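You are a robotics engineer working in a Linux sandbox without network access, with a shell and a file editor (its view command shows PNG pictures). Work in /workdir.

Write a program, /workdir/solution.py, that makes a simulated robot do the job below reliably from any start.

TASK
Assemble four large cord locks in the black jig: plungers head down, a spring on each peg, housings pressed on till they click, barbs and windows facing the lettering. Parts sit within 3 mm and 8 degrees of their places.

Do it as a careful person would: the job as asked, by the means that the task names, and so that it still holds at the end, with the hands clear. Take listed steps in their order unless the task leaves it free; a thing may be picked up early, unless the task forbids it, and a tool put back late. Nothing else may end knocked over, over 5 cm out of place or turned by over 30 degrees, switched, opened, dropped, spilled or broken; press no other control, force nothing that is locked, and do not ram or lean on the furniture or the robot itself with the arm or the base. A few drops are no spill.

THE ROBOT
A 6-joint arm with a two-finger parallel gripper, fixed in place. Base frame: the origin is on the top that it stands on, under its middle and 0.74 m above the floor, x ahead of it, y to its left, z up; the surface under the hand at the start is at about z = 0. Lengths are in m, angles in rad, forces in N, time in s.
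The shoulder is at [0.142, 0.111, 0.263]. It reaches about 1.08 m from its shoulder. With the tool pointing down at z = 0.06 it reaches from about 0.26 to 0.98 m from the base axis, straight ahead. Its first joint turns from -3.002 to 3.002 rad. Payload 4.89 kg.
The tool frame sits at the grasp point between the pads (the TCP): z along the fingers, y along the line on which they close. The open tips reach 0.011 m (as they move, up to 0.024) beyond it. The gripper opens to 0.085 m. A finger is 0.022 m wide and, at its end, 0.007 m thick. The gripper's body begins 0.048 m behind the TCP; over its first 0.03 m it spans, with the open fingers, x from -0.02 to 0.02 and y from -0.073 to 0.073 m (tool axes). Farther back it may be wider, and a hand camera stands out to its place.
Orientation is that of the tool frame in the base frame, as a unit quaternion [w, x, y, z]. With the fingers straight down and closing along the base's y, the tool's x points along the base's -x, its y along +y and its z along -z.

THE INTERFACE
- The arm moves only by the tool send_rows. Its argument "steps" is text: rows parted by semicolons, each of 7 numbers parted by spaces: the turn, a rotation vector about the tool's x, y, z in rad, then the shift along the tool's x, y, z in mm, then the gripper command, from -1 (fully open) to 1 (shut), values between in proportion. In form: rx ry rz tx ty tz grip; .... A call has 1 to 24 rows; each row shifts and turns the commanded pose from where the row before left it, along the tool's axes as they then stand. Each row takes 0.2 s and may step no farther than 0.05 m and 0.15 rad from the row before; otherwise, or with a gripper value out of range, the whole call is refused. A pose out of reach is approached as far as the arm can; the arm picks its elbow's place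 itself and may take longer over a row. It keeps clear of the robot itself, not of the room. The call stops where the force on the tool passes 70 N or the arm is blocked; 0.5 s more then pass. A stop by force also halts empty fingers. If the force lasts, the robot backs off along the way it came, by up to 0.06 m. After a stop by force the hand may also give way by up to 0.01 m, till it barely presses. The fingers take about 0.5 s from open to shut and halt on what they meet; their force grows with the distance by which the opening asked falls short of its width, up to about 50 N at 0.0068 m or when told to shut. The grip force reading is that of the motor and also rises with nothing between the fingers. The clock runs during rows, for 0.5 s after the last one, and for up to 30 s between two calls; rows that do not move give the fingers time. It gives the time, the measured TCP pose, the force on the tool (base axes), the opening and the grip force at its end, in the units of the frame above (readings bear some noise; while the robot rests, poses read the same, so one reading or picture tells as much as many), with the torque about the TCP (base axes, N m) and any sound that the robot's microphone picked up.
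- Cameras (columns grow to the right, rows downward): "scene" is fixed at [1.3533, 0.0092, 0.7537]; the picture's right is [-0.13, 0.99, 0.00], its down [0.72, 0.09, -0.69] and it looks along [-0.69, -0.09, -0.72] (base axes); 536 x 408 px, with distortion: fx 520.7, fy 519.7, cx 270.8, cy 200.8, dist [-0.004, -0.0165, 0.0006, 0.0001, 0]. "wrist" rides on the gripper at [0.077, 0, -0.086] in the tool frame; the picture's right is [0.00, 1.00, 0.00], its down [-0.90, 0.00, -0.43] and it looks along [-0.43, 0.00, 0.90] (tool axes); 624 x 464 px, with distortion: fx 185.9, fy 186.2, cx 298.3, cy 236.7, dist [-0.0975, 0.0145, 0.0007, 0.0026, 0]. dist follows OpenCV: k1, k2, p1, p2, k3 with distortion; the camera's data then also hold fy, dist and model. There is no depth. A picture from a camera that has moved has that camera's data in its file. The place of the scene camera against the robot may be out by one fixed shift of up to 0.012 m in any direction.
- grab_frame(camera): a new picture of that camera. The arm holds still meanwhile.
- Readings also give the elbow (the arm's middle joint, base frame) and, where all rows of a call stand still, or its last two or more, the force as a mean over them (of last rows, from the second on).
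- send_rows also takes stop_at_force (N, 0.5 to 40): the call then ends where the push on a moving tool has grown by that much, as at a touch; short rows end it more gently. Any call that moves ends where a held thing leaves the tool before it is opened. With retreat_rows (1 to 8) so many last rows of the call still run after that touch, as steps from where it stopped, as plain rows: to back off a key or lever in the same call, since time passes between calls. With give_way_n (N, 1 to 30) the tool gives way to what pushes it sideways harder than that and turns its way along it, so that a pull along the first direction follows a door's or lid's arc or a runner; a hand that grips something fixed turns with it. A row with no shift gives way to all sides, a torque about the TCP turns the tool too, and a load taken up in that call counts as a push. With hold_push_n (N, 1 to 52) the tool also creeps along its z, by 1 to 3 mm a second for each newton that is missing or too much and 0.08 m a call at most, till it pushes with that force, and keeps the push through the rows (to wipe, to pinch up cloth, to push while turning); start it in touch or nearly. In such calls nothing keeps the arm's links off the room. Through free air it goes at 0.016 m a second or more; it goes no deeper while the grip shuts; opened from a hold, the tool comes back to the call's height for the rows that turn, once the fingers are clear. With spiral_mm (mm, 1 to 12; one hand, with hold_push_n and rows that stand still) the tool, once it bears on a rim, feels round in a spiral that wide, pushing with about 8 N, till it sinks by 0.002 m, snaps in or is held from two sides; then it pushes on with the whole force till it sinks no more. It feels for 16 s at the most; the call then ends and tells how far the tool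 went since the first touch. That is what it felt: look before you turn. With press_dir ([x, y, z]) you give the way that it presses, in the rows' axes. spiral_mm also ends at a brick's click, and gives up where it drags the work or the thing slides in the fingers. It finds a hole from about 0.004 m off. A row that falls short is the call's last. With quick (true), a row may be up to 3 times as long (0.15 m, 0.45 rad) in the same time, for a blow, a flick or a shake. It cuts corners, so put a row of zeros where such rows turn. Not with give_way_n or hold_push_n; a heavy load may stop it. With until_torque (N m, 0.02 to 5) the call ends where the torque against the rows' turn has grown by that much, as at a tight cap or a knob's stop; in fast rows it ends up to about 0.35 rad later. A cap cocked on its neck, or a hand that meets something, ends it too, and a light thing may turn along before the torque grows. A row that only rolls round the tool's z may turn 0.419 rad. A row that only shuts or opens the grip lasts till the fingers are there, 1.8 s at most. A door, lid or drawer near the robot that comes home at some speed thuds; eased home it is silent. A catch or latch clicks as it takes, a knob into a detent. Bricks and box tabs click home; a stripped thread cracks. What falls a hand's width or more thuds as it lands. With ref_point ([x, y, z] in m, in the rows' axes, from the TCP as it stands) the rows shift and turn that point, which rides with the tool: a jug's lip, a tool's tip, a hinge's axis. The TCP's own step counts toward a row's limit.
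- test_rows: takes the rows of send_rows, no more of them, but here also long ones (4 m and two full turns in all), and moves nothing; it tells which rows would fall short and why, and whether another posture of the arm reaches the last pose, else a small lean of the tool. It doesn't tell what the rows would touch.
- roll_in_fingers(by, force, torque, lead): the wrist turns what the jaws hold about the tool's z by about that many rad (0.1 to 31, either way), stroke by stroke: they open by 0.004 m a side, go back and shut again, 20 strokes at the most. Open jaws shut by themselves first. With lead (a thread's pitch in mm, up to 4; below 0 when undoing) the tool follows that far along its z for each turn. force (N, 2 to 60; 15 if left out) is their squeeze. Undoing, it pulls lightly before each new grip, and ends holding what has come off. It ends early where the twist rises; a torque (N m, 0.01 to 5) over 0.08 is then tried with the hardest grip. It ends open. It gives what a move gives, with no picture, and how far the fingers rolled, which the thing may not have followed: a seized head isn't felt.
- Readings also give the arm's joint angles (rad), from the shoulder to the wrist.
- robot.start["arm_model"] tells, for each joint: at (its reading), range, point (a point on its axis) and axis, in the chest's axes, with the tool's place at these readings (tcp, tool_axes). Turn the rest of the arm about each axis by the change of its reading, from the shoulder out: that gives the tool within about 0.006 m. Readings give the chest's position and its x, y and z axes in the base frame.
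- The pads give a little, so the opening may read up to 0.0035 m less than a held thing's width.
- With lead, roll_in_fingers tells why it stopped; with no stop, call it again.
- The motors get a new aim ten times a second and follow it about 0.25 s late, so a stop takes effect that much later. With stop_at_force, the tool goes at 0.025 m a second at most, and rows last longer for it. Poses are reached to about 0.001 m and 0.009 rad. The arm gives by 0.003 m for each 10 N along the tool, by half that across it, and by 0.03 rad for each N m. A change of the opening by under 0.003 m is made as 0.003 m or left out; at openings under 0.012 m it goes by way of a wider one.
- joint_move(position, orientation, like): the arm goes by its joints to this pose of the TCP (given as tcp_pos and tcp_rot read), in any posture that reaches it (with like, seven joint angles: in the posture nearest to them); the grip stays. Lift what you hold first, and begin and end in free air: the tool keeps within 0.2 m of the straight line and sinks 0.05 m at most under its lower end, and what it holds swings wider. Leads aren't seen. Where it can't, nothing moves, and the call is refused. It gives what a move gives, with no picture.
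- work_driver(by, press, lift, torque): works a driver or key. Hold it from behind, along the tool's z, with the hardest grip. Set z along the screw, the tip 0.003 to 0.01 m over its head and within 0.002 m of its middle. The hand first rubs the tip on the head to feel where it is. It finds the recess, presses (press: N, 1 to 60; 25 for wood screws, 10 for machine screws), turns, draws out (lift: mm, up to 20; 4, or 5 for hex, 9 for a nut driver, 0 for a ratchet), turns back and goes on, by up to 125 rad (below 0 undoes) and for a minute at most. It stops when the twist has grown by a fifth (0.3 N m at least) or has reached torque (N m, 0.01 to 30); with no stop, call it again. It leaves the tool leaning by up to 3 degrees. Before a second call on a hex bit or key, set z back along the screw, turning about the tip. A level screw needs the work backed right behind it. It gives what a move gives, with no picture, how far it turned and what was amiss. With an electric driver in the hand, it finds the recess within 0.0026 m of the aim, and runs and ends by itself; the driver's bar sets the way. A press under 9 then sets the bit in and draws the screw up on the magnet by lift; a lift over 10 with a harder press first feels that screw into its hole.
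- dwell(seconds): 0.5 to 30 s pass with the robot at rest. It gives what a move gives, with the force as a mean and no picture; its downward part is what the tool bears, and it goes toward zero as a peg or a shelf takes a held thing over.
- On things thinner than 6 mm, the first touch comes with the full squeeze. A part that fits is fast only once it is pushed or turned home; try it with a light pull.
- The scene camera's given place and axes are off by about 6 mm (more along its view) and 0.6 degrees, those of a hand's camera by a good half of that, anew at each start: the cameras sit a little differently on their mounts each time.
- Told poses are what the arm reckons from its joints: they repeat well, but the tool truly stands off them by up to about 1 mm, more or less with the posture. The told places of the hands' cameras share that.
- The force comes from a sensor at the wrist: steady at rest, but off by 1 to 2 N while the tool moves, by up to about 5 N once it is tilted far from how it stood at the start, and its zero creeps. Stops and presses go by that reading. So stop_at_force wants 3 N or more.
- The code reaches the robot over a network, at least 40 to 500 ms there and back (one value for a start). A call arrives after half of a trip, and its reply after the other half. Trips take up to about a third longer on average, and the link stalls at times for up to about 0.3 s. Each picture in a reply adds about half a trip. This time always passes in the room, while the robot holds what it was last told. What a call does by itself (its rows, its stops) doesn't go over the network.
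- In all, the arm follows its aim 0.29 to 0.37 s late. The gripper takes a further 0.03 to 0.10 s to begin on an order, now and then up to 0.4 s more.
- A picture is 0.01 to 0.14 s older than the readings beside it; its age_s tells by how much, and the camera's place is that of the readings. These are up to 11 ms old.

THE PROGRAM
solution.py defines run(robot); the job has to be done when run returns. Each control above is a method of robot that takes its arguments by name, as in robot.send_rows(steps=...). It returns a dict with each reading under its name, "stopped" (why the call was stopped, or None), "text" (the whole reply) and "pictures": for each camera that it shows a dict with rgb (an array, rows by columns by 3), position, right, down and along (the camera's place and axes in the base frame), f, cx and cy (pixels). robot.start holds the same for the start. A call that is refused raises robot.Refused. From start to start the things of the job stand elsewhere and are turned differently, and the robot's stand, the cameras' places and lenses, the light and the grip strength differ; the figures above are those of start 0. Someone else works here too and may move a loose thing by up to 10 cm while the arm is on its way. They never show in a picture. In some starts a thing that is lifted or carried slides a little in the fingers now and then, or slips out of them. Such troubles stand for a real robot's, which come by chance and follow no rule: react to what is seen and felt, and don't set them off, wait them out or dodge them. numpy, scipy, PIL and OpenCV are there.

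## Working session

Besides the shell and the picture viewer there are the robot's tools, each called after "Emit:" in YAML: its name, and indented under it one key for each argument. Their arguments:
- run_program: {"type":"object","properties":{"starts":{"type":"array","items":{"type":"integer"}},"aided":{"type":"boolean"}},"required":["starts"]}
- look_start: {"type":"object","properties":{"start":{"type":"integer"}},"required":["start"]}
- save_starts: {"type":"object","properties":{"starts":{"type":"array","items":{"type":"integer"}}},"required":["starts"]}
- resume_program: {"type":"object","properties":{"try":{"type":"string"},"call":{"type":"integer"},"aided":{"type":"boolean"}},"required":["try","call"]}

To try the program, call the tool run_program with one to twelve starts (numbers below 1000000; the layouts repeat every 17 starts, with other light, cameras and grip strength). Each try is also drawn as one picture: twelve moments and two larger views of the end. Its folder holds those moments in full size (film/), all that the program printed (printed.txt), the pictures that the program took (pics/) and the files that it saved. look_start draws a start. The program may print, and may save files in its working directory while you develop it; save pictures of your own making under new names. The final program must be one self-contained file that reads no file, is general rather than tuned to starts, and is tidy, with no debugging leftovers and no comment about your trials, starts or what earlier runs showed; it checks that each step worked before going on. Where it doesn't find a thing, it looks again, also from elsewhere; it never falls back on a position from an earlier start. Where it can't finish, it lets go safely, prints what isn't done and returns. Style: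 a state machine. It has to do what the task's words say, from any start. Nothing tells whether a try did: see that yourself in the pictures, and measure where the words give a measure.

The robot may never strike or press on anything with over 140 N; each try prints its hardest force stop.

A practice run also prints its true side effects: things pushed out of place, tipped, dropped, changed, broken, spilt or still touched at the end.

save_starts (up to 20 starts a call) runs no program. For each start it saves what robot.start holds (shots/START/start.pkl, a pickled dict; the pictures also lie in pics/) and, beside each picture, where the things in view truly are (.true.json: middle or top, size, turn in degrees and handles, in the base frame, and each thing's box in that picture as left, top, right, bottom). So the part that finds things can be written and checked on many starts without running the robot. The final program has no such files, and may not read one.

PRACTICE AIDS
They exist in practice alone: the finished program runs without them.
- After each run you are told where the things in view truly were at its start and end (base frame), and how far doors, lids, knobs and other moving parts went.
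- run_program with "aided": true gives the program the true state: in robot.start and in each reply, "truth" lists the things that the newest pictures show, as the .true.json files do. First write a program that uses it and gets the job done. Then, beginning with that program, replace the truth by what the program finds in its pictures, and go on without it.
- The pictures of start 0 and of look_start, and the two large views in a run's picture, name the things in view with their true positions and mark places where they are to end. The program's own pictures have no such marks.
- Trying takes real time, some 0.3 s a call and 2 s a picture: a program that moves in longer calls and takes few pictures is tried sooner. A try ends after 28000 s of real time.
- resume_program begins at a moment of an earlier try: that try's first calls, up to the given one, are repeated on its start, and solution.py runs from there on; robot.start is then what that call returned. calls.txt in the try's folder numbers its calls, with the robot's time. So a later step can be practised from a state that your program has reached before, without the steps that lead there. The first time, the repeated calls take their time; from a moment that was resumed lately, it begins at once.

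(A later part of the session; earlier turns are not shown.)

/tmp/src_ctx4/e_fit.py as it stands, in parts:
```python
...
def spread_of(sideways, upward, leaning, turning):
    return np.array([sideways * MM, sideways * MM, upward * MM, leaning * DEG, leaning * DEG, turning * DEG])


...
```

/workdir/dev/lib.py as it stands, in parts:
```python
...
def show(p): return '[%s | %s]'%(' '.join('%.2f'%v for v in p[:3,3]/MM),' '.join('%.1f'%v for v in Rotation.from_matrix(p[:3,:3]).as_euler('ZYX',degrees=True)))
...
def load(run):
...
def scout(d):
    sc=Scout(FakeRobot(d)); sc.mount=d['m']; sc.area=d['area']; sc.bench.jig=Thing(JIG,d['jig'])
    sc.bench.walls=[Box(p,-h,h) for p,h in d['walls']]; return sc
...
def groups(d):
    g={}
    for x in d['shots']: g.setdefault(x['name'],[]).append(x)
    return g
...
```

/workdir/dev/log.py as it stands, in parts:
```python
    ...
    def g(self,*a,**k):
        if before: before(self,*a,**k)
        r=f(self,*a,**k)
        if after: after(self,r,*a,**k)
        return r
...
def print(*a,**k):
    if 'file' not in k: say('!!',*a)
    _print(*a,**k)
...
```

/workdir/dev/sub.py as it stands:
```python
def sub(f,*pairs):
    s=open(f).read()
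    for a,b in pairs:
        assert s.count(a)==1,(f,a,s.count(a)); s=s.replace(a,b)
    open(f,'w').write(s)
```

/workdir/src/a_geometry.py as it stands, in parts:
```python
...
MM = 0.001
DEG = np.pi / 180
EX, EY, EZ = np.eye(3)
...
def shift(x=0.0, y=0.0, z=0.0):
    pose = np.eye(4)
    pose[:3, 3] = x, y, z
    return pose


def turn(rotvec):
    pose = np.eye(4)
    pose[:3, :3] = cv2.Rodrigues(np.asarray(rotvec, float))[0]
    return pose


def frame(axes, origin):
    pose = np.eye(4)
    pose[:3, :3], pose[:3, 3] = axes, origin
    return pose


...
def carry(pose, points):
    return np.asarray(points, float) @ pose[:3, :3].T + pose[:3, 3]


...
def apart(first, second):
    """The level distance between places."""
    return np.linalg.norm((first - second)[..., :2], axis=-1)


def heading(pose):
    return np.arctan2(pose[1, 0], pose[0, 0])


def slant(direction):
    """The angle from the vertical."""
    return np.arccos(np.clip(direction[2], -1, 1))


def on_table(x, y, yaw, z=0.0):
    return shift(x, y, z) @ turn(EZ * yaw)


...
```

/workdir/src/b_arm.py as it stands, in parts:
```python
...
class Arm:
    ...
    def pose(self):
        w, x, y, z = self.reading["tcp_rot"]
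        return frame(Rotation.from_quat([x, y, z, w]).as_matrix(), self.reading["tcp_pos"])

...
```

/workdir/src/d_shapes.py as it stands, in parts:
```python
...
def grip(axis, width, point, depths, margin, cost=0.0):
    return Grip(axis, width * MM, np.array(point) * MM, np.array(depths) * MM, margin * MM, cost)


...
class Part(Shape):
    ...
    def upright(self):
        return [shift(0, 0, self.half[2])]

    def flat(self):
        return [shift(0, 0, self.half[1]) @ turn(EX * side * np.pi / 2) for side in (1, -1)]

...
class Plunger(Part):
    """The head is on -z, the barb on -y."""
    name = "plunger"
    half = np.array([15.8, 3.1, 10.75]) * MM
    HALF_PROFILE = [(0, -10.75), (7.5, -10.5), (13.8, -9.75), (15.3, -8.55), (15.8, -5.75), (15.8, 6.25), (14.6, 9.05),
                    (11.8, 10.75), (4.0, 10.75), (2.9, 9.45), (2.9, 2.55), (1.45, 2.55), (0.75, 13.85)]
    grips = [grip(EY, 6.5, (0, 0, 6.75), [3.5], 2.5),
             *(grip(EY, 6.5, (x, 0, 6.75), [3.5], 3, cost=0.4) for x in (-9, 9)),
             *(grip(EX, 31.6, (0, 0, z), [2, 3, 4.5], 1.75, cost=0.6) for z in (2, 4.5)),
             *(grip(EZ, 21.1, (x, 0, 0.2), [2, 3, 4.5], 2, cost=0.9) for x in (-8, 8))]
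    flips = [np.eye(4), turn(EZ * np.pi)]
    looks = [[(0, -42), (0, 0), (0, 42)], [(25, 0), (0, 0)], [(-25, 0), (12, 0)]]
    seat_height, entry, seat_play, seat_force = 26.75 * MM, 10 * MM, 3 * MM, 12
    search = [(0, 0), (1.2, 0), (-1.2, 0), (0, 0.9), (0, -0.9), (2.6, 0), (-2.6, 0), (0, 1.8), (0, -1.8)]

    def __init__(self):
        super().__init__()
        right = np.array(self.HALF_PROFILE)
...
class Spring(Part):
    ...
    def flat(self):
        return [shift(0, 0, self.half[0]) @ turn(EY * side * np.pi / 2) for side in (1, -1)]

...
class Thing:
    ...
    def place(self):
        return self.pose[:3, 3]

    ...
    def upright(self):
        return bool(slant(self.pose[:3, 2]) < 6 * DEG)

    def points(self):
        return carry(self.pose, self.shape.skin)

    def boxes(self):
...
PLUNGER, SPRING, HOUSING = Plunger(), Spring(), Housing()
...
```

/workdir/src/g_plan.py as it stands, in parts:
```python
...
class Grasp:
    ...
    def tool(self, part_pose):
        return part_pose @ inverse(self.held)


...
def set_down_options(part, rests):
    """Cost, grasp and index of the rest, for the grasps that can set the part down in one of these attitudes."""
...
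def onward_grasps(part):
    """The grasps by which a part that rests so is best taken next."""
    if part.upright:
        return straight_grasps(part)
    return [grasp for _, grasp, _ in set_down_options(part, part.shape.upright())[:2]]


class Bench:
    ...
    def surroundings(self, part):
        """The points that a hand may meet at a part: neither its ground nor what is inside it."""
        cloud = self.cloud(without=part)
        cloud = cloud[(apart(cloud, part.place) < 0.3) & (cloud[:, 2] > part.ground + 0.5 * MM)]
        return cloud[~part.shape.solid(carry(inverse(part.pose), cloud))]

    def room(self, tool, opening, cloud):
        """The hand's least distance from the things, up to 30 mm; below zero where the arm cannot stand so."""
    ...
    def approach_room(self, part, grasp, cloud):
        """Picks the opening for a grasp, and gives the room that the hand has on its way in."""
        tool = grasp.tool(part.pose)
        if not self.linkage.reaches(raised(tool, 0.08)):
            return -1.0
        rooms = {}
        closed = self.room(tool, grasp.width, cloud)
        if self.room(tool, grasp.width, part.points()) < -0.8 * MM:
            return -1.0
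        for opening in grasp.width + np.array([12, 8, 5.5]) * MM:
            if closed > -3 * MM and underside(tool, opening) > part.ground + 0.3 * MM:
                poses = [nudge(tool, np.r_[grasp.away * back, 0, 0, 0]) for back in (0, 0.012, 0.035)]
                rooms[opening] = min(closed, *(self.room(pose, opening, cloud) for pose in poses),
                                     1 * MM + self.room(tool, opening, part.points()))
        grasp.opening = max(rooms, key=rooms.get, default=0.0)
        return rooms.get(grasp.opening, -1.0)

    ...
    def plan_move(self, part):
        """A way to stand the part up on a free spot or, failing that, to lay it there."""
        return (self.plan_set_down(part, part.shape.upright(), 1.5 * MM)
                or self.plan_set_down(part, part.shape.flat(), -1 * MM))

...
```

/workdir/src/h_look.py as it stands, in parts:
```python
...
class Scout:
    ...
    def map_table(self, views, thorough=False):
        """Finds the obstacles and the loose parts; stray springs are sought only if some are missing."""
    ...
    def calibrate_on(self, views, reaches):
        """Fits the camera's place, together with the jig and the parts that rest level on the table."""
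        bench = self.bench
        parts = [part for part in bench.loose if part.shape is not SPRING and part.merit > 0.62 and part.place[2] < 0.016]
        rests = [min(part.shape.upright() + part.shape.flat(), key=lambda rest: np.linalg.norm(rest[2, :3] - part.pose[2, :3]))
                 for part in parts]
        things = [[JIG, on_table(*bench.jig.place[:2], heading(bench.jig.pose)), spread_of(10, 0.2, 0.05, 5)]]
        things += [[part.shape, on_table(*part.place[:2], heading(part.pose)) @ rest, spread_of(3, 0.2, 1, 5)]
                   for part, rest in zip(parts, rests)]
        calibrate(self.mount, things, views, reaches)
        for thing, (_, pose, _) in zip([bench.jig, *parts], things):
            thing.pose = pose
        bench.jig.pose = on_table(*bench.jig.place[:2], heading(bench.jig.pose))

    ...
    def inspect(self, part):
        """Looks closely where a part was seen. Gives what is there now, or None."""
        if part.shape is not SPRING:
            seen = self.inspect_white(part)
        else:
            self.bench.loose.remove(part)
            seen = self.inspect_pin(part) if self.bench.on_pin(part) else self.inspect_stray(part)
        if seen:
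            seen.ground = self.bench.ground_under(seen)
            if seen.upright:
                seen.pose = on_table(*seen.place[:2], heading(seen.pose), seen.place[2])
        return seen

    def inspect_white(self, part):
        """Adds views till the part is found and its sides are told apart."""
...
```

```bash
cd /workdir && grep -v "^ *[0-9]* *[0-9]*    \(feel\|there\)" runs/023_start6/log.txt | cut -c1-220 | head -120
```

```text
   0    0 == find_jig None None
   6    8 == calibrate None None
  37   63 jig [652.5 -294.7 0.0 | 180.0 0.0 0.0] mount [-3.4 -2.2 4.5 | -0.1 -0.0 0.1] [('s', 0.9), ('s', 0.9), ('s', 0.9), ('s', 0.9), ('h', 0.88), ('h', 0.63), ('h', 0.83), ('h', 0.85), ('p', 0.78), ('p', 0.72), ('p', 
  45  104 insp plunger [438.7 -325.3 10.7 | -52.3 0.0 0.0] 0.71 lead 2.4 gr 0 true [ 439 -325   12] y-52 t0 d[ 0.3  0.3 -0.3]
  45  104 == fit 0 plunger
  45  104 pick w6.5 o18.5 tilt 0 camz 0.00 held [0.0 0.0 27.5 | 180.0 0.0 180.0] under 14.0
  53  120    lifted w 6.5 [438.2 -325.0 30.3 | -52.1 0.0 0.0] true [ 438 -325   32] y-52 t1 d[-0.2 -0.   0.1]
  56  128    carried w 6.5 [730.3 -294.2 44.7 | -179.8 -0.3 -0.0] true [ 730 -294   47] y-180 t1 d[-0.3  0.2  0.7]
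  70  152 seated plunger True [0.1 -0.1 -0.1 | -0.6 0.1 -0.1] 0.77 lead 2.3 true [ 730 -295   28] y180 t0 d[-0.4 -0.4 -0.3]
  76  161 insp plunger [795.4 -317.1 3.0 | -39.6 0.1 89.6] 0.82 lead 0.0 gr 0 true [ 794 -318    3] y140 t90 d[-0.3  0.3 -0.1]
  76  161 == stand_up 1 plunger
  76  161 pick w21.1 o33.1 tilt 0 camz -0.00 held [-11.0 0.2 21.9 | 180.0 -0.1 -90.0] under 0.9
  88  186 !! stand_up: the plunger is not in the fingers as it should be
  88  186 == recover 1 plunger
  93  192 == survey 1 plunger
 111  220 [('s', 0.9, 450, -186), ('s', 0.9, 487, -180), ('s', 0.9, 525, -175), ('s', 0.9, 562, -169), ('h', 0.87, 574, -371), ('h', 0.83, 683, -131), ('h', 0.64, 517, -314), ('h', 0.87, 889, -278), ('p', 0.77, 796, -316
 118  244 insp plunger [770.3 -374.5 10.9 | -69.6 0.0 0.0] 0.76 lead 2.6 gr 0 true [ 770 -374   12] y-69 t0 d[-0.3  0.5 -0.5]
 118  244 == fit 1 plunger
 118  244 pick w6.5 o18.5 tilt 0 camz 0.00 held [0.0 0.0 27.5 | 0.0 0.0 180.0] under 14.2
 127  272    lifted w 6.5 [770.5 -374.4 30.9 | -69.5 -0.1 -0.1] true [ 770 -374   32] y-69 t0 d[-0.5  0.4 -0.5]
 130  279    carried w 6.5 [678.4 -294.6 45.1 | 179.9 0.0 0.1] true [ 678 -294   46] y180 t0 d[-0.4  0.6 -0.7]
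 143  297 seated plunger True [-0.1 -0.1 0.2 | -0.0 -0.0 0.0] 0.74 lead 2.3 true [ 678 -295   28] y180 t0 d[-0.6 -0.4 -0.5]
 150  314 insp plunger [804.4 -370.7 11.0 | 70.1 0.0 0.0] 0.85 lead 1.6 gr 0 true [ 805 -371   12] y71 t0 d[ 0.6 -0.3 -0.6]
 150  314 == fit 2 plunger
 150  314 pick w6.5 o18.5 tilt 0 camz 0.00 held [0.0 0.0 27.5 | 0.0 0.0 180.0] under 14.2
 163  343    lifted w 6.5 [804.5 -370.4 30.8 | 70.3 0.0 0.2] true [ 804 -370   32] y70 t1 d[-0.5  0.4 -0.4]
 166  350    carried w 6.5 [626.3 -294.5 44.2 | -179.8 0.2 -0.1] true [ 626 -294   46] y-180 t1 d[-0.3  0.5  0.2]
 178  367 seated plunger True [-0.0 -0.1 0.2 | -0.2 -0.0 -0.3] 0.77 lead 2.2 true [ 627 -295   28] y180 t0 d[ 0.5 -0.5 -0.6]
 184  377 insp plunger [796.0 -316.4 3.2 | -39.8 0.1 89.6] 0.81 lead 0.0 gr 0 true [ 795 -317    3] y140 t90 d[ 0.   0.6 -0.2]
 184  377 == stand_up 3 plunger
 184  377 pick w21.1 o33.1 tilt 0 camz -0.00 held [13.0 0.2 21.9 | 180.0 -0.1 -90.0] under 1.0
 198  401    lifted w 22.0 [795.8 -316.3 23.7 | -40.0 0.3 89.7] true [ 795 -317   23] y140 t90 d[ 0.3  0.5 -0.7]
 200  405    carried w 22.0 [847.2 -369.0 38.1 | -79.8 -0.3 90.0] true [ 846 -369   38] y100 t90 d[ 0.3  0.3 -0.1]
 208  421 NEW large lock plunger [0.846, -0.369, 0.003] 100.0 90
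 213  432 insp plunger [847.2 -368.7 2.9 | -80.1 0.1 89.5] 0.81 lead 0.0 gr 0 true [ 846 -369    3] y100 t90 d[ 0.3 -0.   0.1]
 213  432 == stand_up 3 plunger
 213  432 pick w31.6 o43.6 tilt 0 camz -0.00 held [2.0 0.0 21.0 | 90.0 0.0 -90.5] under 0.9
 227  457    lifted w 31.5 [847.1 -368.5 23.3 | -80.1 0.1 89.5] true [ 846 -369   23] y100 t90 d[ 0.5 -0.3 -0.3]
 229  460    carried w 31.5 [847.8 -368.9 37.8 | -80.1 -0.2 90.2] true [ 847 -369   38] y100 t91 d[0.8 0.2 0.2]
 243  490 insp plunger [848.0 -368.6 3.2 | -79.9 0.1 89.5] 0.81 lead 0.0 gr 0 true [ 847 -369    3] y100 t90 d[ 0.6 -0.1 -0.2]
 243  490 == stand_up 3 plunger
 243  490 pick w31.6 o43.6 tilt 45 camz 0.71 held [-6.0 0.0 24.2 | 90.0 0.0 -135.5] under 0.5
 253  510    lifted w 31.5 [847.9 -368.7 22.9 | -79.9 0.0 89.5] true [ 847 -369   23] y100 t90 d[ 0.6 -0.   0.1]
 256  518    carried w 31.5 [847.9 -368.5 45.8 | -19.7 -0.0 0.1] true [ 848 -368   47] y160 t0 d[ 0.1  0.5 -0.4]
 265  538 NEW large lock plunger [0.848, -0.368, 0.012] 160.0 0
 267  543 NEW push rod [1.325, -0.19, 0.025] -180.0 0
 267  543 NEW pin rack [1.325, -0.19, 0.012] -180.0 0
 269  546 insp plunger [847.8 -368.1 10.8 | 159.8 0.0 0.0] 0.75 lead 2.4 gr 0 true [ 848 -368   12] y160 t0 d[ 0.2  0.1 -0.4]
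 269  546 == fit 3 plunger
 269  546 pick w6.5 o18.5 tilt 0 camz 0.00 held [0.0 0.0 27.5 | 0.0 0.0 180.0] under 14.0
 281  568    lifted w 6.5 [847.8 -367.9 30.5 | 159.7 0.0 0.0] true [ 848 -368   32] y160 t0 d[ 0.2 -0.1 -0.1]
 284  576    carried w 6.5 [574.4 -293.8 44.6 | 179.8 0.5 -0.2] true [ 574 -294   46] y180 t0 d[-0.4 -0.2 -0.2]
 298  596 seated plunger True [-0.0 0.3 -0.1 | -0.3 -0.1 -0.4] 0.74 lead 2.2 true [ 575 -295   28] y180 t0 d[ 0.5 -0.  -0.3]
 304  602 insp spring [449.5 -185.7 23.0 | 98.4 0.0 0.0] 0.90 lead 2.2 gr 14 true [ 450 -186   23] y-172 t0 d[ 0.5 -0.3  0. ]
 304  602 == fit 0 spring
 304  602 pick w4.3 o16.3 tilt 0 camz 0.00 held [0.0 0.0 25.2 | 180.0 0.0 180.0] under 24.0
 311  617    lifted w 4.7 [449.7 -185.3 43.2 | 98.3 -0.2 -0.3] true [ 449 -186   43] y-172 t0 d[-0.7 -0.7 -0.2]
 314  627    carried w 4.7 [731.2 -293.9 62.1 | -0.1 0.2 -0.1] true [ 731 -294   62] y90 t0 d[-0.2 -0.1 -0.1]
 328  650 seated spring True [0.0 0.0 0.0 | 180.0 0.0 0.0] 0.85 lead 2.2 true [ 731 -294   62] y90 t0 d[ 0.6  0.6 23.5]
 335  659 insp spring [487.5 -179.9 23.0 | 98.5 0.0 0.0] 0.90 lead 2.2 gr 14 true [ 487 -180   23] y-172 t0 d[-0.5 -0.1  0. ]
 335  659 == fit 1 spring
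 335  659 pick w4.3 o16.3 tilt 0 camz 0.00 held [0.0 0.0 25.2 | 180.0 0.0 180.0] under 24.0
 346  680    lifted w 4.7 [487.8 -180.1 43.2 | 98.8 0.4 0.1] true [ 487 -180   43] y-172 t1 d[-0.8  0.1 -0.2]
 348  685    carried w 4.7 [678.0 -295.4 62.4 | -0.3 0.0 0.2] true [ 678 -295   62] y89 t1 d[-0.   0.4 -0.4]
 361  707 seated spring True [0.0 0.0 0.0 | 180.0 0.0 0.0] 0.88 lead 2.2 true [ 678 -295   62] y89 t1 d[-0.6 -0.4 23.5]
 368  716 insp spring [524.3 -174.6 23.0 | 98.5 0.0 0.0] 0.90 lead 2.2 gr 14 true [ 525 -174   23] y-172 t0 d[0.7 0.6 0. ]
 368  716 == fit 2 spring
 368  716 pick w4.3 o16.3 tilt 0 camz 0.00 held [0.0 0.0 25.2 | 180.0 0.0 180.0] under 24.0
 379  737    lifted w 4.7 [524.0 -174.8 42.8 | 98.5 0.2 0.0] true [ 524 -175   43] y-172 t2 d[-0.  -0.2  0.2]
 381  742    carried w 4.7 [626.7 -294.5 61.2 | 0.0 0.2 0.2] true [ 627 -294   61] y90 t1 d[ 0.3  0.5 -0.2]
 400  773 seated spring True [0.0 0.0 0.0 | 180.0 0.0 0.0] 0.86 lead 2.2 true [ 627 -294   61] y90 t1 d[ 0.5  0.5 22.5]
 407  781 insp spring [562.0 -168.9 23.0 | 98.4 0.0 0.0] 0.90 lead 2.2 gr 14 true [ 562 -169   23] y-172 t0 d[ 0.  -0.1 -0. ]
 407  781 == fit 3 spring
 407  781 pick w4.3 o16.3 tilt 0 camz 0.00 held [0.0 0.0 25.2 | 180.0 0.0 180.0] under 24.0
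 414  796    lifted w 4.7 [562.1 -168.9 42.5 | 98.3 -0.2 0.1] true [ 562 -169   42] y-172 t1 d[-0.1 -0.1 -0.5]
 416  801    carried w 4.7 [575.0 -294.6 61.4 | 0.1 -0.1 0.1] true [ 575 -295   61] y90 t1 d[-0.  -0.4 -0.4]
 430  824 seated spring True [0.0 0.0 0.0 | 180.0 0.0 0.0] 0.88 lead 2.2 true [ 575 -295   61] y90 t1 d[ 0.5 -0.1 22.5]
 437  838 insp housing [574.0 -371.3 6.9 | -8.5 0.0 90.1] 0.89 lead 1.8 gr 0 true [ 574 -371    7] y-8 t90 d[0.  0.3 0.1]
 437  838 == stand_up 0 housing
 437  838 pick w43.2 o51.2 tilt 0 camz 0.00 held [0.0 0.0 16.0 | 90.0 0.0 -89.9] under 0.9
 448  860    lifted w 43.1 [573.8 -370.7 27.3 | -8.5 0.1 90.4] true [ 574 -371   27] y-8 t90 d[ 0.2 -0.3 -0.3]
 451  867    carried w 43.1 [448.5 -264.0 42.5 | 20.0 0.2 90.2] true [ 449 -264   42] y20 t90 d[ 0.5 -0.  -0.5]
 460  886 NEW large lock housing [0.452, -0.263, 0.007] 20.0 90
 464  893 insp housing [452.0 -263.1 7.0 | 20.2 -0.0 90.1] 0.93 lead 1.6 gr 0 true [ 452 -263    7] y20 t90 d[ 0.   0.1 -0. ]
 464  893 == stand_up 0 housing
 464  893 pick w43.2 o55.2 tilt 55 camz 0.82 held [-6.5 -0.0 17.5 | 90.0 0.0 -144.9] under 0.8
 478  922    lifted w 43.1 [451.6 -263.0 27.2 | 20.3 0.1 90.0] true [ 452 -263   27] y20 t90 d[ 0.4  0.  -0.2]
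 481  930    carried w 43.1 [448.4 -263.6 48.8 | -0.2 0.1 -0.2] true [ 448 -264   49] y0 t0 d[-0.4 -0.4  0.2]
 490  949 NEW large lock housing [0.449, -0.265, 0.014] 0.0 0
 494  955 insp housing [448.7 -264.5 13.9 | -0.0 0.0 0.0] 0.87 lead 2.8 gr 0 true [ 449 -265   14] y0 t0 d[ 0.3 -0.5  0.1]
 494  955 == fit 0 housing
 494  955 pick w13.7 o25.7 tilt 0 camz 0.00 held [0.0 0.0 18.1 | 0.0 0.0 180.0] under 7.9
 507  980    lifted w 13.7 [448.6 -263.8 33.6 | -0.0 -0.1 0.3] true [ 449 -264   34] y0 t1 d[ 0.4 -0.2  0.4]
 510  989    carried w 13.7 [730.2 -295.1 73.5 | 179.7 -0.1 0.1] true [ 730 -295   74] y180 t0 d[-0.2  0.1  0.5]
 526 1014 seated housing True [-0.1 -0.0 -0.0 | -0.0 0.2 0.1] 0.85 lead 2.8 true [ 730 -295   38] y-180 t0 d[-0.6 -0.5  0. ]
 526 1014 == press 0 housing
 532 1028    push 20 under 50.7 [-2.8  1.8 20.1] snap
 539 1040 NEW blue bridge [1.34, -0.033, 0.025] -180.0 0
 541 1043 insp housing [889.0 -277.9 6.7 | 54.6 -0.1 89.9] 0.92 lead 1.7 gr 0 true [ 889 -278    7] y55 t90 d[-0.  -0.1  0.3]
 541 1043 == stand_up 1 housing
 541 1043 pick w43.2 o55.2 tilt 0 camz 0.00 held [0.0 -0.0 16.0 | 90.0 0.0 -90.1] under 0.7
 551 1062    lifted w 43.1 [888.7 -277.5 27.3 | 54.5 0.0 89.7] true [ 889 -278   27] y55 t90 d[ 0.3 -0.5 -0.3]
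 554 1069    carried w 43.1 [847.2 -347.7 41.9 | 160.0 -0.1 90.0] true [ 848 -346   41] y161 t90 d[ 0.8  1.7 -0.9]
 562 1084 NEW large lock housing [0.843, -0.344, 0.007] 161.0 90
 571 1101 insp housing [843.1 -343.7 6.9 | 160.9 -0.1 90.1] 0.89 lead 1.9 gr 0 true [ 843 -344    7] y161 t90 d[-0.1 -0.3  0.1]
 571 1101 == stand_up 1 housing
 571 1101 pick w43.2 o55.2 tilt 55 camz 0.82 held [-6.5 0.0 17.5 | 90.0 0.0 -144.9] under 0.6
 586 1129    lifted w 43.1 [843.0 -343.8 26.7 | 160.5 -0.3 90.2] true [ 843 -344   27] y161 t90 d[-0.  -0.2  0.3]
 589 1137    carried w 43.1 [847.5 -347.6 48.5 | 100.0 -0.2 -0.0] true [ 847 -348   49] y100 t2 d[-0.5 -0.4  0.5]
 597 1152 NEW large lock housing [0.847, -0.348, 0.014] 100.0 0
 602 1164 insp housing [846.9 -348.2 14.1 | 99.5 0.0 0.0] 0.87 lead 2.9 gr 0 true [ 847 -348   14] y100 t0 d[ 0.1  0.2 -0.1]
 602 1164 == fit 1 housing
 602 1164 pick w13.7 o25.7 tilt 0 camz 0.00 held [0.0 0.0 18.1 | 0.0 0.0 180.0] under 8.1
 611 1184    lifted w 13.7 [846.5 -348.0 34.0 | 99.7 0.1 0.3] true [ 846 -348   34] y100 t0 d[-0.5 -0.  -0. ]
 613 1188    carried w 13.7 [678.5 -294.6 72.8 | 179.8 0.0 0.2] true [ 678 -294   73] y180 t0 d[-0.5  0.6  0.2]
 625 1208 seated housing True [0.3 -0.1 0.2 | -0.3 0.2 -0.1] 0.87 lead 2.6 true [ 678 -295   38] y180 t0 d[-0.3 -0.4 -0.2]
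 625 1208 == press 1 housing
 631 1221    push 20 under 50.7 [-3.   2.7 20.3] snap
 640 1235 insp housing [683.0 -131.0 6.9 | -32.7 0.1 90.2] 0.90 lead 2.1 gr 0 true [ 683 -131    7] y-33 t90 d[-0.  -0.   0.1]
 640 1235 == stand_up 2 housing
```

View /workdir/runs/023_start6/film.png

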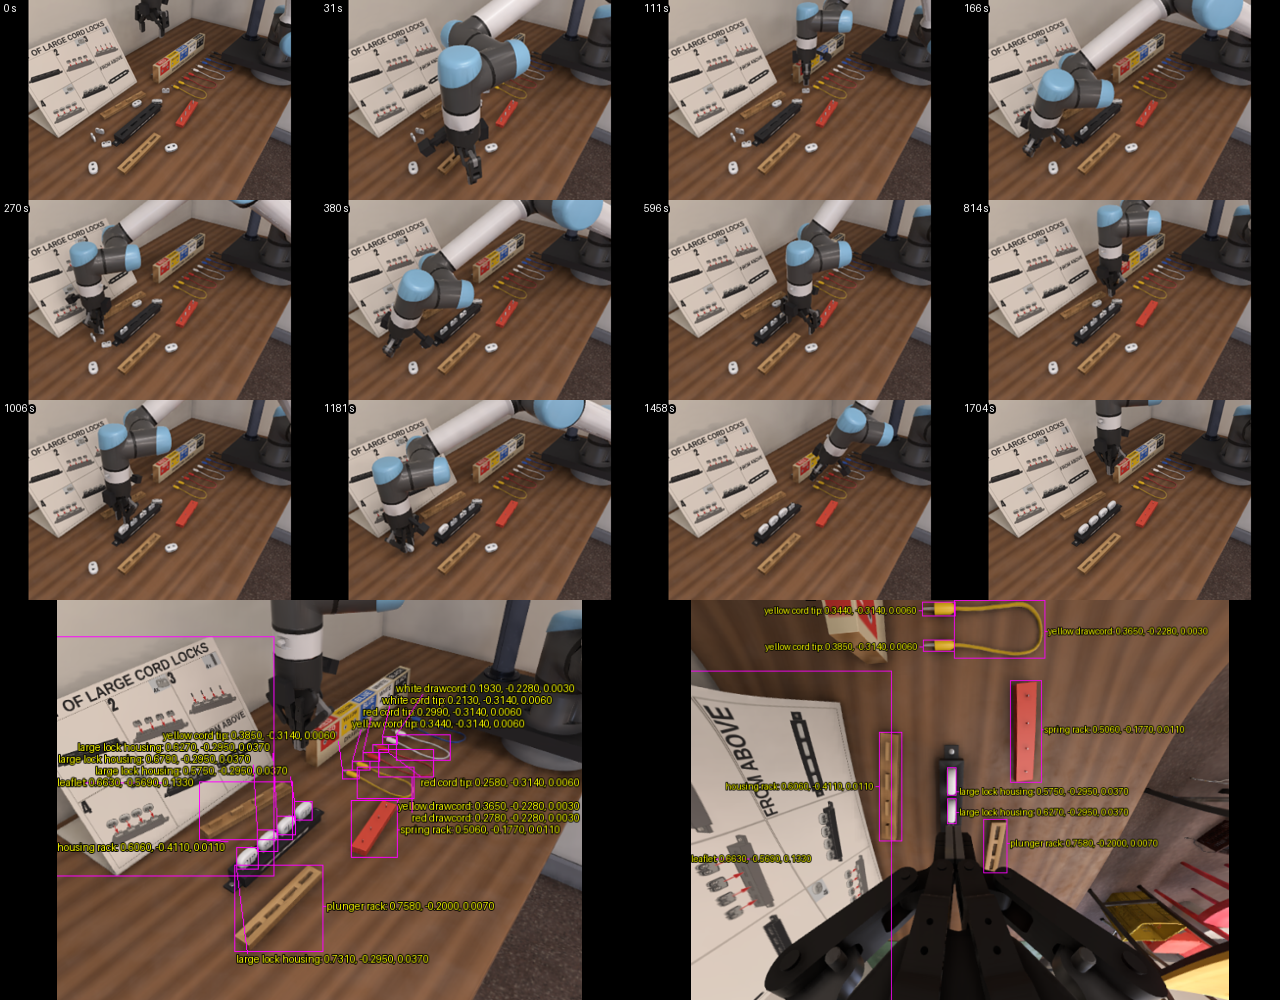

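```bash
cd /workdir && cat > dev/ctx.sh <<'EOF'
#!/bin/bash
# context of setbacks: ctx.sh RUN [before] [after]
grep -B${2:-6} -A${3:-8} '!! [a-z_]*:' runs/$1/log.txt | cut -c1-${4:-190}
EOF
chmod +x dev/ctx.sh; dev/ctx.sh 023_start6 5 7 | tail -16; echo; dev/ctx.sh 023_start13 5 9; grep -c "== stand_up" runs/023_*/log.txt; grep -h "push\|STOP" runs/023_*/log.txt | cut -c1-150
```

```text
 118  244 pick w6.5 o18.5 tilt 0 camz 0.00 held [0.0 0.0 27.5 | 0.0 0.0 180.0] under 14.2
 122  263    there True 0.87 [0.27 0.13 0.  ]
--
 764 1486 == fit 3 housing
 764 1486 pick w13.7 o25.7 tilt 0 camz 0.00 held [0.0 0.0 18.1 | 0.0 0.0 180.0] under 7.8
 768 1495    there True 0.88 [-0.34 -0.06  0.01]
 773 1504    lifted w 13.7 [448.8 -285.3 34.3 | 0.1 -0.1 -0.0] true [ 449 -285   35] y0 t0 d[0.2 0.3 0.7]
 774 1507    STOP stopped in row 13: the held thing left the tool; the commanded pose is now the measured one [] w 0.0 None
 774 1507 !! fit: stopped on the way
 774 1507 == recover 3 housing
 779 1513 == survey 3 housing
 782 1520 NEW large lock housing [0.487, -0.338, 0.007] 156.0 90
 797 1543 [('h', 0.89, 487, -338), ('p', 0.46, 255, 112)]
 808 1573 insp housing [487.4 -338.2 6.8 | 156.0 -0.1 90.0] 0.90 lead 1.7 gr 0 true [ 487 -338    7] y156 t90 d[-0.4  0.2  0.2]
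 808 1573 == stand_up 3 housing
 808 1573 pick w43.2 o55.2 tilt 45 camz 0.71 held [-5.0 0.0 19.0 | 90.0 0.0 -135.0] under 0.4

 442  866 == fit 1 housing
 442  866 pick w13.7 o25.7 tilt 0 camz 0.00 held [0.0 0.0 18.1 | 0.0 0.0 180.0] under 7.9
 446  875    there True 0.89 [-0.06  0.26  0.01]
 451  884    lifted w 13.6 [521.1 -164.0 33.7 | 19.8 0.2 0.3] true [ 521 -164   34] y20 t1 d[-0.1 -0.   0.3]
 452  886    STOP stopped in row 7: the held thing left the tool; the commanded pose is now the measured one [] w 0.0 None
 452  886 !! fit: stopped on the way
 452  886 == recover 1 housing
 457  892 == survey 1 housing
 476  923 [('h', 0.89, 434, -409), ('h', 0.84, 755, -247), ('h', 0.83, 522, -165), ('p', 0.36, 529, -480)]
 482  941 insp housing [433.2 -408.2 7.0 | -170.9 0.2 90.0] 0.90 lead 2.0 gr 0 true [ 433 -408    7] y-171 t90 d[-0.2  0.2  0. ]
 482  941 == stand_up 1 housing
 482  941 pick w43.2 o55.2 tilt 45 camz 0.71 held [-5.0 0.0 19.0 | 90.0 0.0 -135.0] under 0.5
 486  950    there True 0.92 [0.23 0.01 0.01]
 489  958    feel left 2.6 under 0.1 xy [-0.23  0.39] F [-4.7  1.6  1.8] 
 494  964    lifted w 43.2 [433.2 -407.8 26.9 | -171.2 0.1 89.9] true [ 433 -408   27] y-171 t90 d[-0.2 -0.2  0.1]
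runs/023_start1/log.txt:6
runs/023_start13/log.txt:6
runs/023_start6/log.txt:12
 383  863    push 20 under 51.2 [-3.3 -0.9 20.1] None
 384  867    push 32 under 50.0 [-7.1  0.5 31.5] snap
 455 1025    push 20 under 50.9 [-1.9 -0.1 20.2] None
 456 1028    push 32 under 50.0 [-5.5  0.2 30.8] snap
 555 1247    push 20 under 50.0 [-5.5 -0.6 20.1] snap
 625 1402    push 20 under 50.2 [-2.6  0.3 18.7] snap
  43   92 NEW push rod [1.275, -0.19, 0.025] -180.0 0
 405  791    push 20 under 50.8 [-2.2  0.5 20.6] None
 406  794    push 32 under 49.8 [-5.2  2.4 31.7] snap
 452  886    STOP stopped in row 7: the held thing left the tool; the commanded pose is now the measured one [] w 0.0 None
 540 1058    push 20 under 50.0 [-4.4  1.4 21.5] snap
 638 1238    push 20 under 51.0 [-3.9  0.2 19.4] None
 639 1242    push 32 under 49.7 [-6.8  2.7 32.9] snap
 682 1319    push 20 under 50.8 [-1.9  0.9 18. ] None
 683 1322    push 32 under 49.7 [-5.4  1.9 32.6] snap
 267  543 NEW push rod [1.325, -0.19, 0.025] -180.0 0
 532 1028    push 20 under 50.7 [-2.8  1.8 20.1] snap
 631 1221    push 20 under 50.7 [-3.   2.7 20.3] snap
 698 1351    push 20 under 49.8 [-2.8  3.3 20.8] snap
 774 1507    STOP stopped in row 13: the held thing left the tool; the commanded pose is now the measured one [] w 0.0 None
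 871 1696    push 20 under 50.6 [-2.9  3.9 18.1] snap
```

```bash
cd /workdir && cat > /tmp/t.py <<'EOF'
exec(open('/workdir/dev/lib.py').read())
d=load('023_start6'); g=groups(d); sc=scout(d); b=sc.bench
print(list(g)[:14])
sc.map_table([x['view'] for x in g['survey93']]); b.loose=[p for p in b.loose if p.shape is not PLUNGER]
for z,y,roll in((2.9,-80.1,89.5),(3.2,-79.9,89.5),(3.1,-80,90)):
    p=Thing(PLUNGER,frame(Rotation.from_euler('ZYX',[y,.1,roll],degrees=True).as_matrix(),np.array([847.5,-368.7,z])*MM))
    o=set_down_options(p,PLUNGER.upright()); cl=b.surroundings(p)
    print(len(o),[(round(c,2),round(slant(-gr.tool(p.pose)[:3,2])/DEG),round(gr.tool(p.pose)[2,0],2),round(b.approach_room(p,gr,cl)/MM,1)) for c,gr,_ in o[:10]])
print([show(x.held) for r in PLUNGER.flat() for x in onward_grasps(Thing(PLUNGER,r))])
for z in (6.7,6.9,7.1,7.3):
  p=Thing(HOUSING,shift(.6,0,z*MM)@turn(EX*np.pi/2)); o=set_down_options(p,HOUSING.upright()); print(z,len(o),[(round(c,2),round(slant(-gr.tool(p.pose)[:3,2])/DEG),round(gr.tool(p.pose)[2,0],2)) for c,gr,_ in o[:8]])
EOF
python /tmp/t.py 2>&1 | sed 's/np.float64//g'
```

```text
['find_jig0', 'calibrate6', 'inspect37', 'fit45', 'hand_lifted', 'hand_carried', 'check62', 'inspect70', 'stand_up76', 'survey93', 'inspect111', 'fit118', 'check136', 'inspect143']
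0 []
4 [((3.51), 55, (0.82), -1000.0), ((3.72), 45, (0.71), (7.0)), ((3.72), 45, (-0.71), (1.5)), ((3.72), 55, (0.82), -1000.0)]
4 [((3.51), 55, (0.82), -1000.0), ((3.75), 45, (0.71), (7.0)), ((3.75), 45, (-0.71), (1.4)), ((3.76), 55, (0.82), -1000.0)]
['[-6.62 0.00 24.67 | 90.0 0.0 -145.0]', '[-6.02 0.00 24.16 | 90.0 0.0 -135.0]', '[-6.62 0.00 24.67 | -90.0 0.0 145.0]', '[6.02 0.00 24.16 | 90.0 0.0 135.0]']
6.7 12 [((2.3), 55, (0.82)), ((2.57), 55, (0.82)), ((2.85), 55, (0.82)), ((2.88), 55, (0.82)), ((2.95), 45, (0.71)), ((2.95), 45, (-0.71)), ((2.98), 55, (0.82)), ((2.98), 35, (-0.57))]
6.9 14 [((2.3), 55, (0.82)), ((2.57), 55, (0.82)), ((2.84), 45, (0.71)), ((2.84), 45, (-0.71)), ((2.85), 55, (0.82)), ((2.88), 55, (0.82)), ((2.95), 45, (0.71)), ((2.95), 45, (-0.71))]
7.1 17 [((2.3), 55, (0.82)), ((2.57), 55, (0.82)), ((2.65), 45, (0.71)), ((2.65), 45, (-0.71)), ((2.82), 55, (0.82)), ((2.84), 45, (0.71)), ((2.84), 45, (-0.71)), ((2.85), 55, (0.82))]
7.3 18 [((2.3), 55, (0.82)), ((2.54), 55, (0.82)), ((2.57), 55, (0.82)), ((2.65), 45, (0.71)), ((2.65), 45, (-0.71)), ((2.82), 55, (0.82)), ((2.84), 45, (0.71)), ((2.84), 45, (-0.71))]
```

```bash
cd /workdir && python - <<'EOF'
exec(open('dev/sub.py').read())
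sub('src/d_shapes.py',
("grip(EZ, 21.1, (x, 0, 0.2)","grip(EZ, 21.5, (x, 0, 0.1)"),
('''    def points(self):
        return carry(self.pose, self.shape.skin)
''','''    def levelled(self):
        """The nearest pose in which a plunger or housing stands or lies on its ground."""
        rest = min(self.shape.upright() + self.shape.flat(), key=lambda rest: np.linalg.norm(rest[2, :3] - self.pose[2, :3]))
        return on_table(*self.place[:2], heading(self.pose), self.ground) @ rest

    def points(self):
        return carry(self.pose, self.shape.skin)
'''))
sub('src/h_look.py',
('''        rests = [min(part.shape.upright() + part.shape.flat(), key=lambda rest: np.linalg.norm(rest[2, :3] - part.pose[2, :3]))
                 for part in parts]
''',''),
('''[[part.shape, on_table(*part.place[:2], heading(part.pose)) @ rest, spread_of(3, 0.2, 1, 5)]
                   for part, rest in zip(parts, rests)]''','''[[part.shape, part.levelled(), spread_of(3, 0.2, 1, 5)] for part in parts]'''),
('''                seen.pose = on_table(*seen.place[:2], heading(seen.pose), seen.place[2])
''','''                seen.pose = on_table(*seen.place[:2], heading(seen.pose), seen.place[2])
            elif seen.shape is not SPRING and np.abs(seen.points() - carry(seen.levelled(), seen.shape.skin)).max() < 1.2 * MM:
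                seen.pose = seen.levelled()
'''))
sub('src/g_plan.py',
('''        if self.room(tool, grasp.width, part.points()) < -0.8 * MM:
''','''        if min(self.room(tool @ shift(slip), grasp.width, part.points()) for slip in (-1.5 * MM, 1.5 * MM)) < -0.8 * MM:
'''))
EOF
cat > /tmp/t.py <<'EOF'
exec(open('/workdir/dev/lib.py').read())
d=load('023_start6'); g=groups(d); sc=scout(d); b=sc.bench
sc.map_table([x['view'] for x in g['survey93']])
for tag in ('inspect70','inspect178'):
    p=min(b.loose,key=lambda p:apart(p.place,np.array([.795,-.317,0])))
    sc.views_around=lambda *a,**k:[x['view'] for x in g[tag]]
    p=sc.inspect(p); pl=b.plan_move(p); print(show(p.pose),pl and (show(pl[0].held),pl[0].width,pl[0].opening,show(pl[1])))
EOF
python /tmp/t.py; ./mk.sh
```

```text
[795.37 -317.05 3.10 | -39.6 0.0 90.0] ('[13.00 0.10 21.87 | -180.0 0.0 -90.0]', 0.021500000000000002, np.float64(0.0335), '[784.66 -116.66 3.10 | -20.0 0.0 90.0]')
[796.02 -316.36 3.10 | -39.8 0.0 90.0] ('[13.00 0.10 21.87 | -180.0 0.0 -90.0]', 0.021500000000000002, np.float64(0.0335), '[784.66 -116.66 3.10 | -20.0 0.0 90.0]')
2296 solution.py
```

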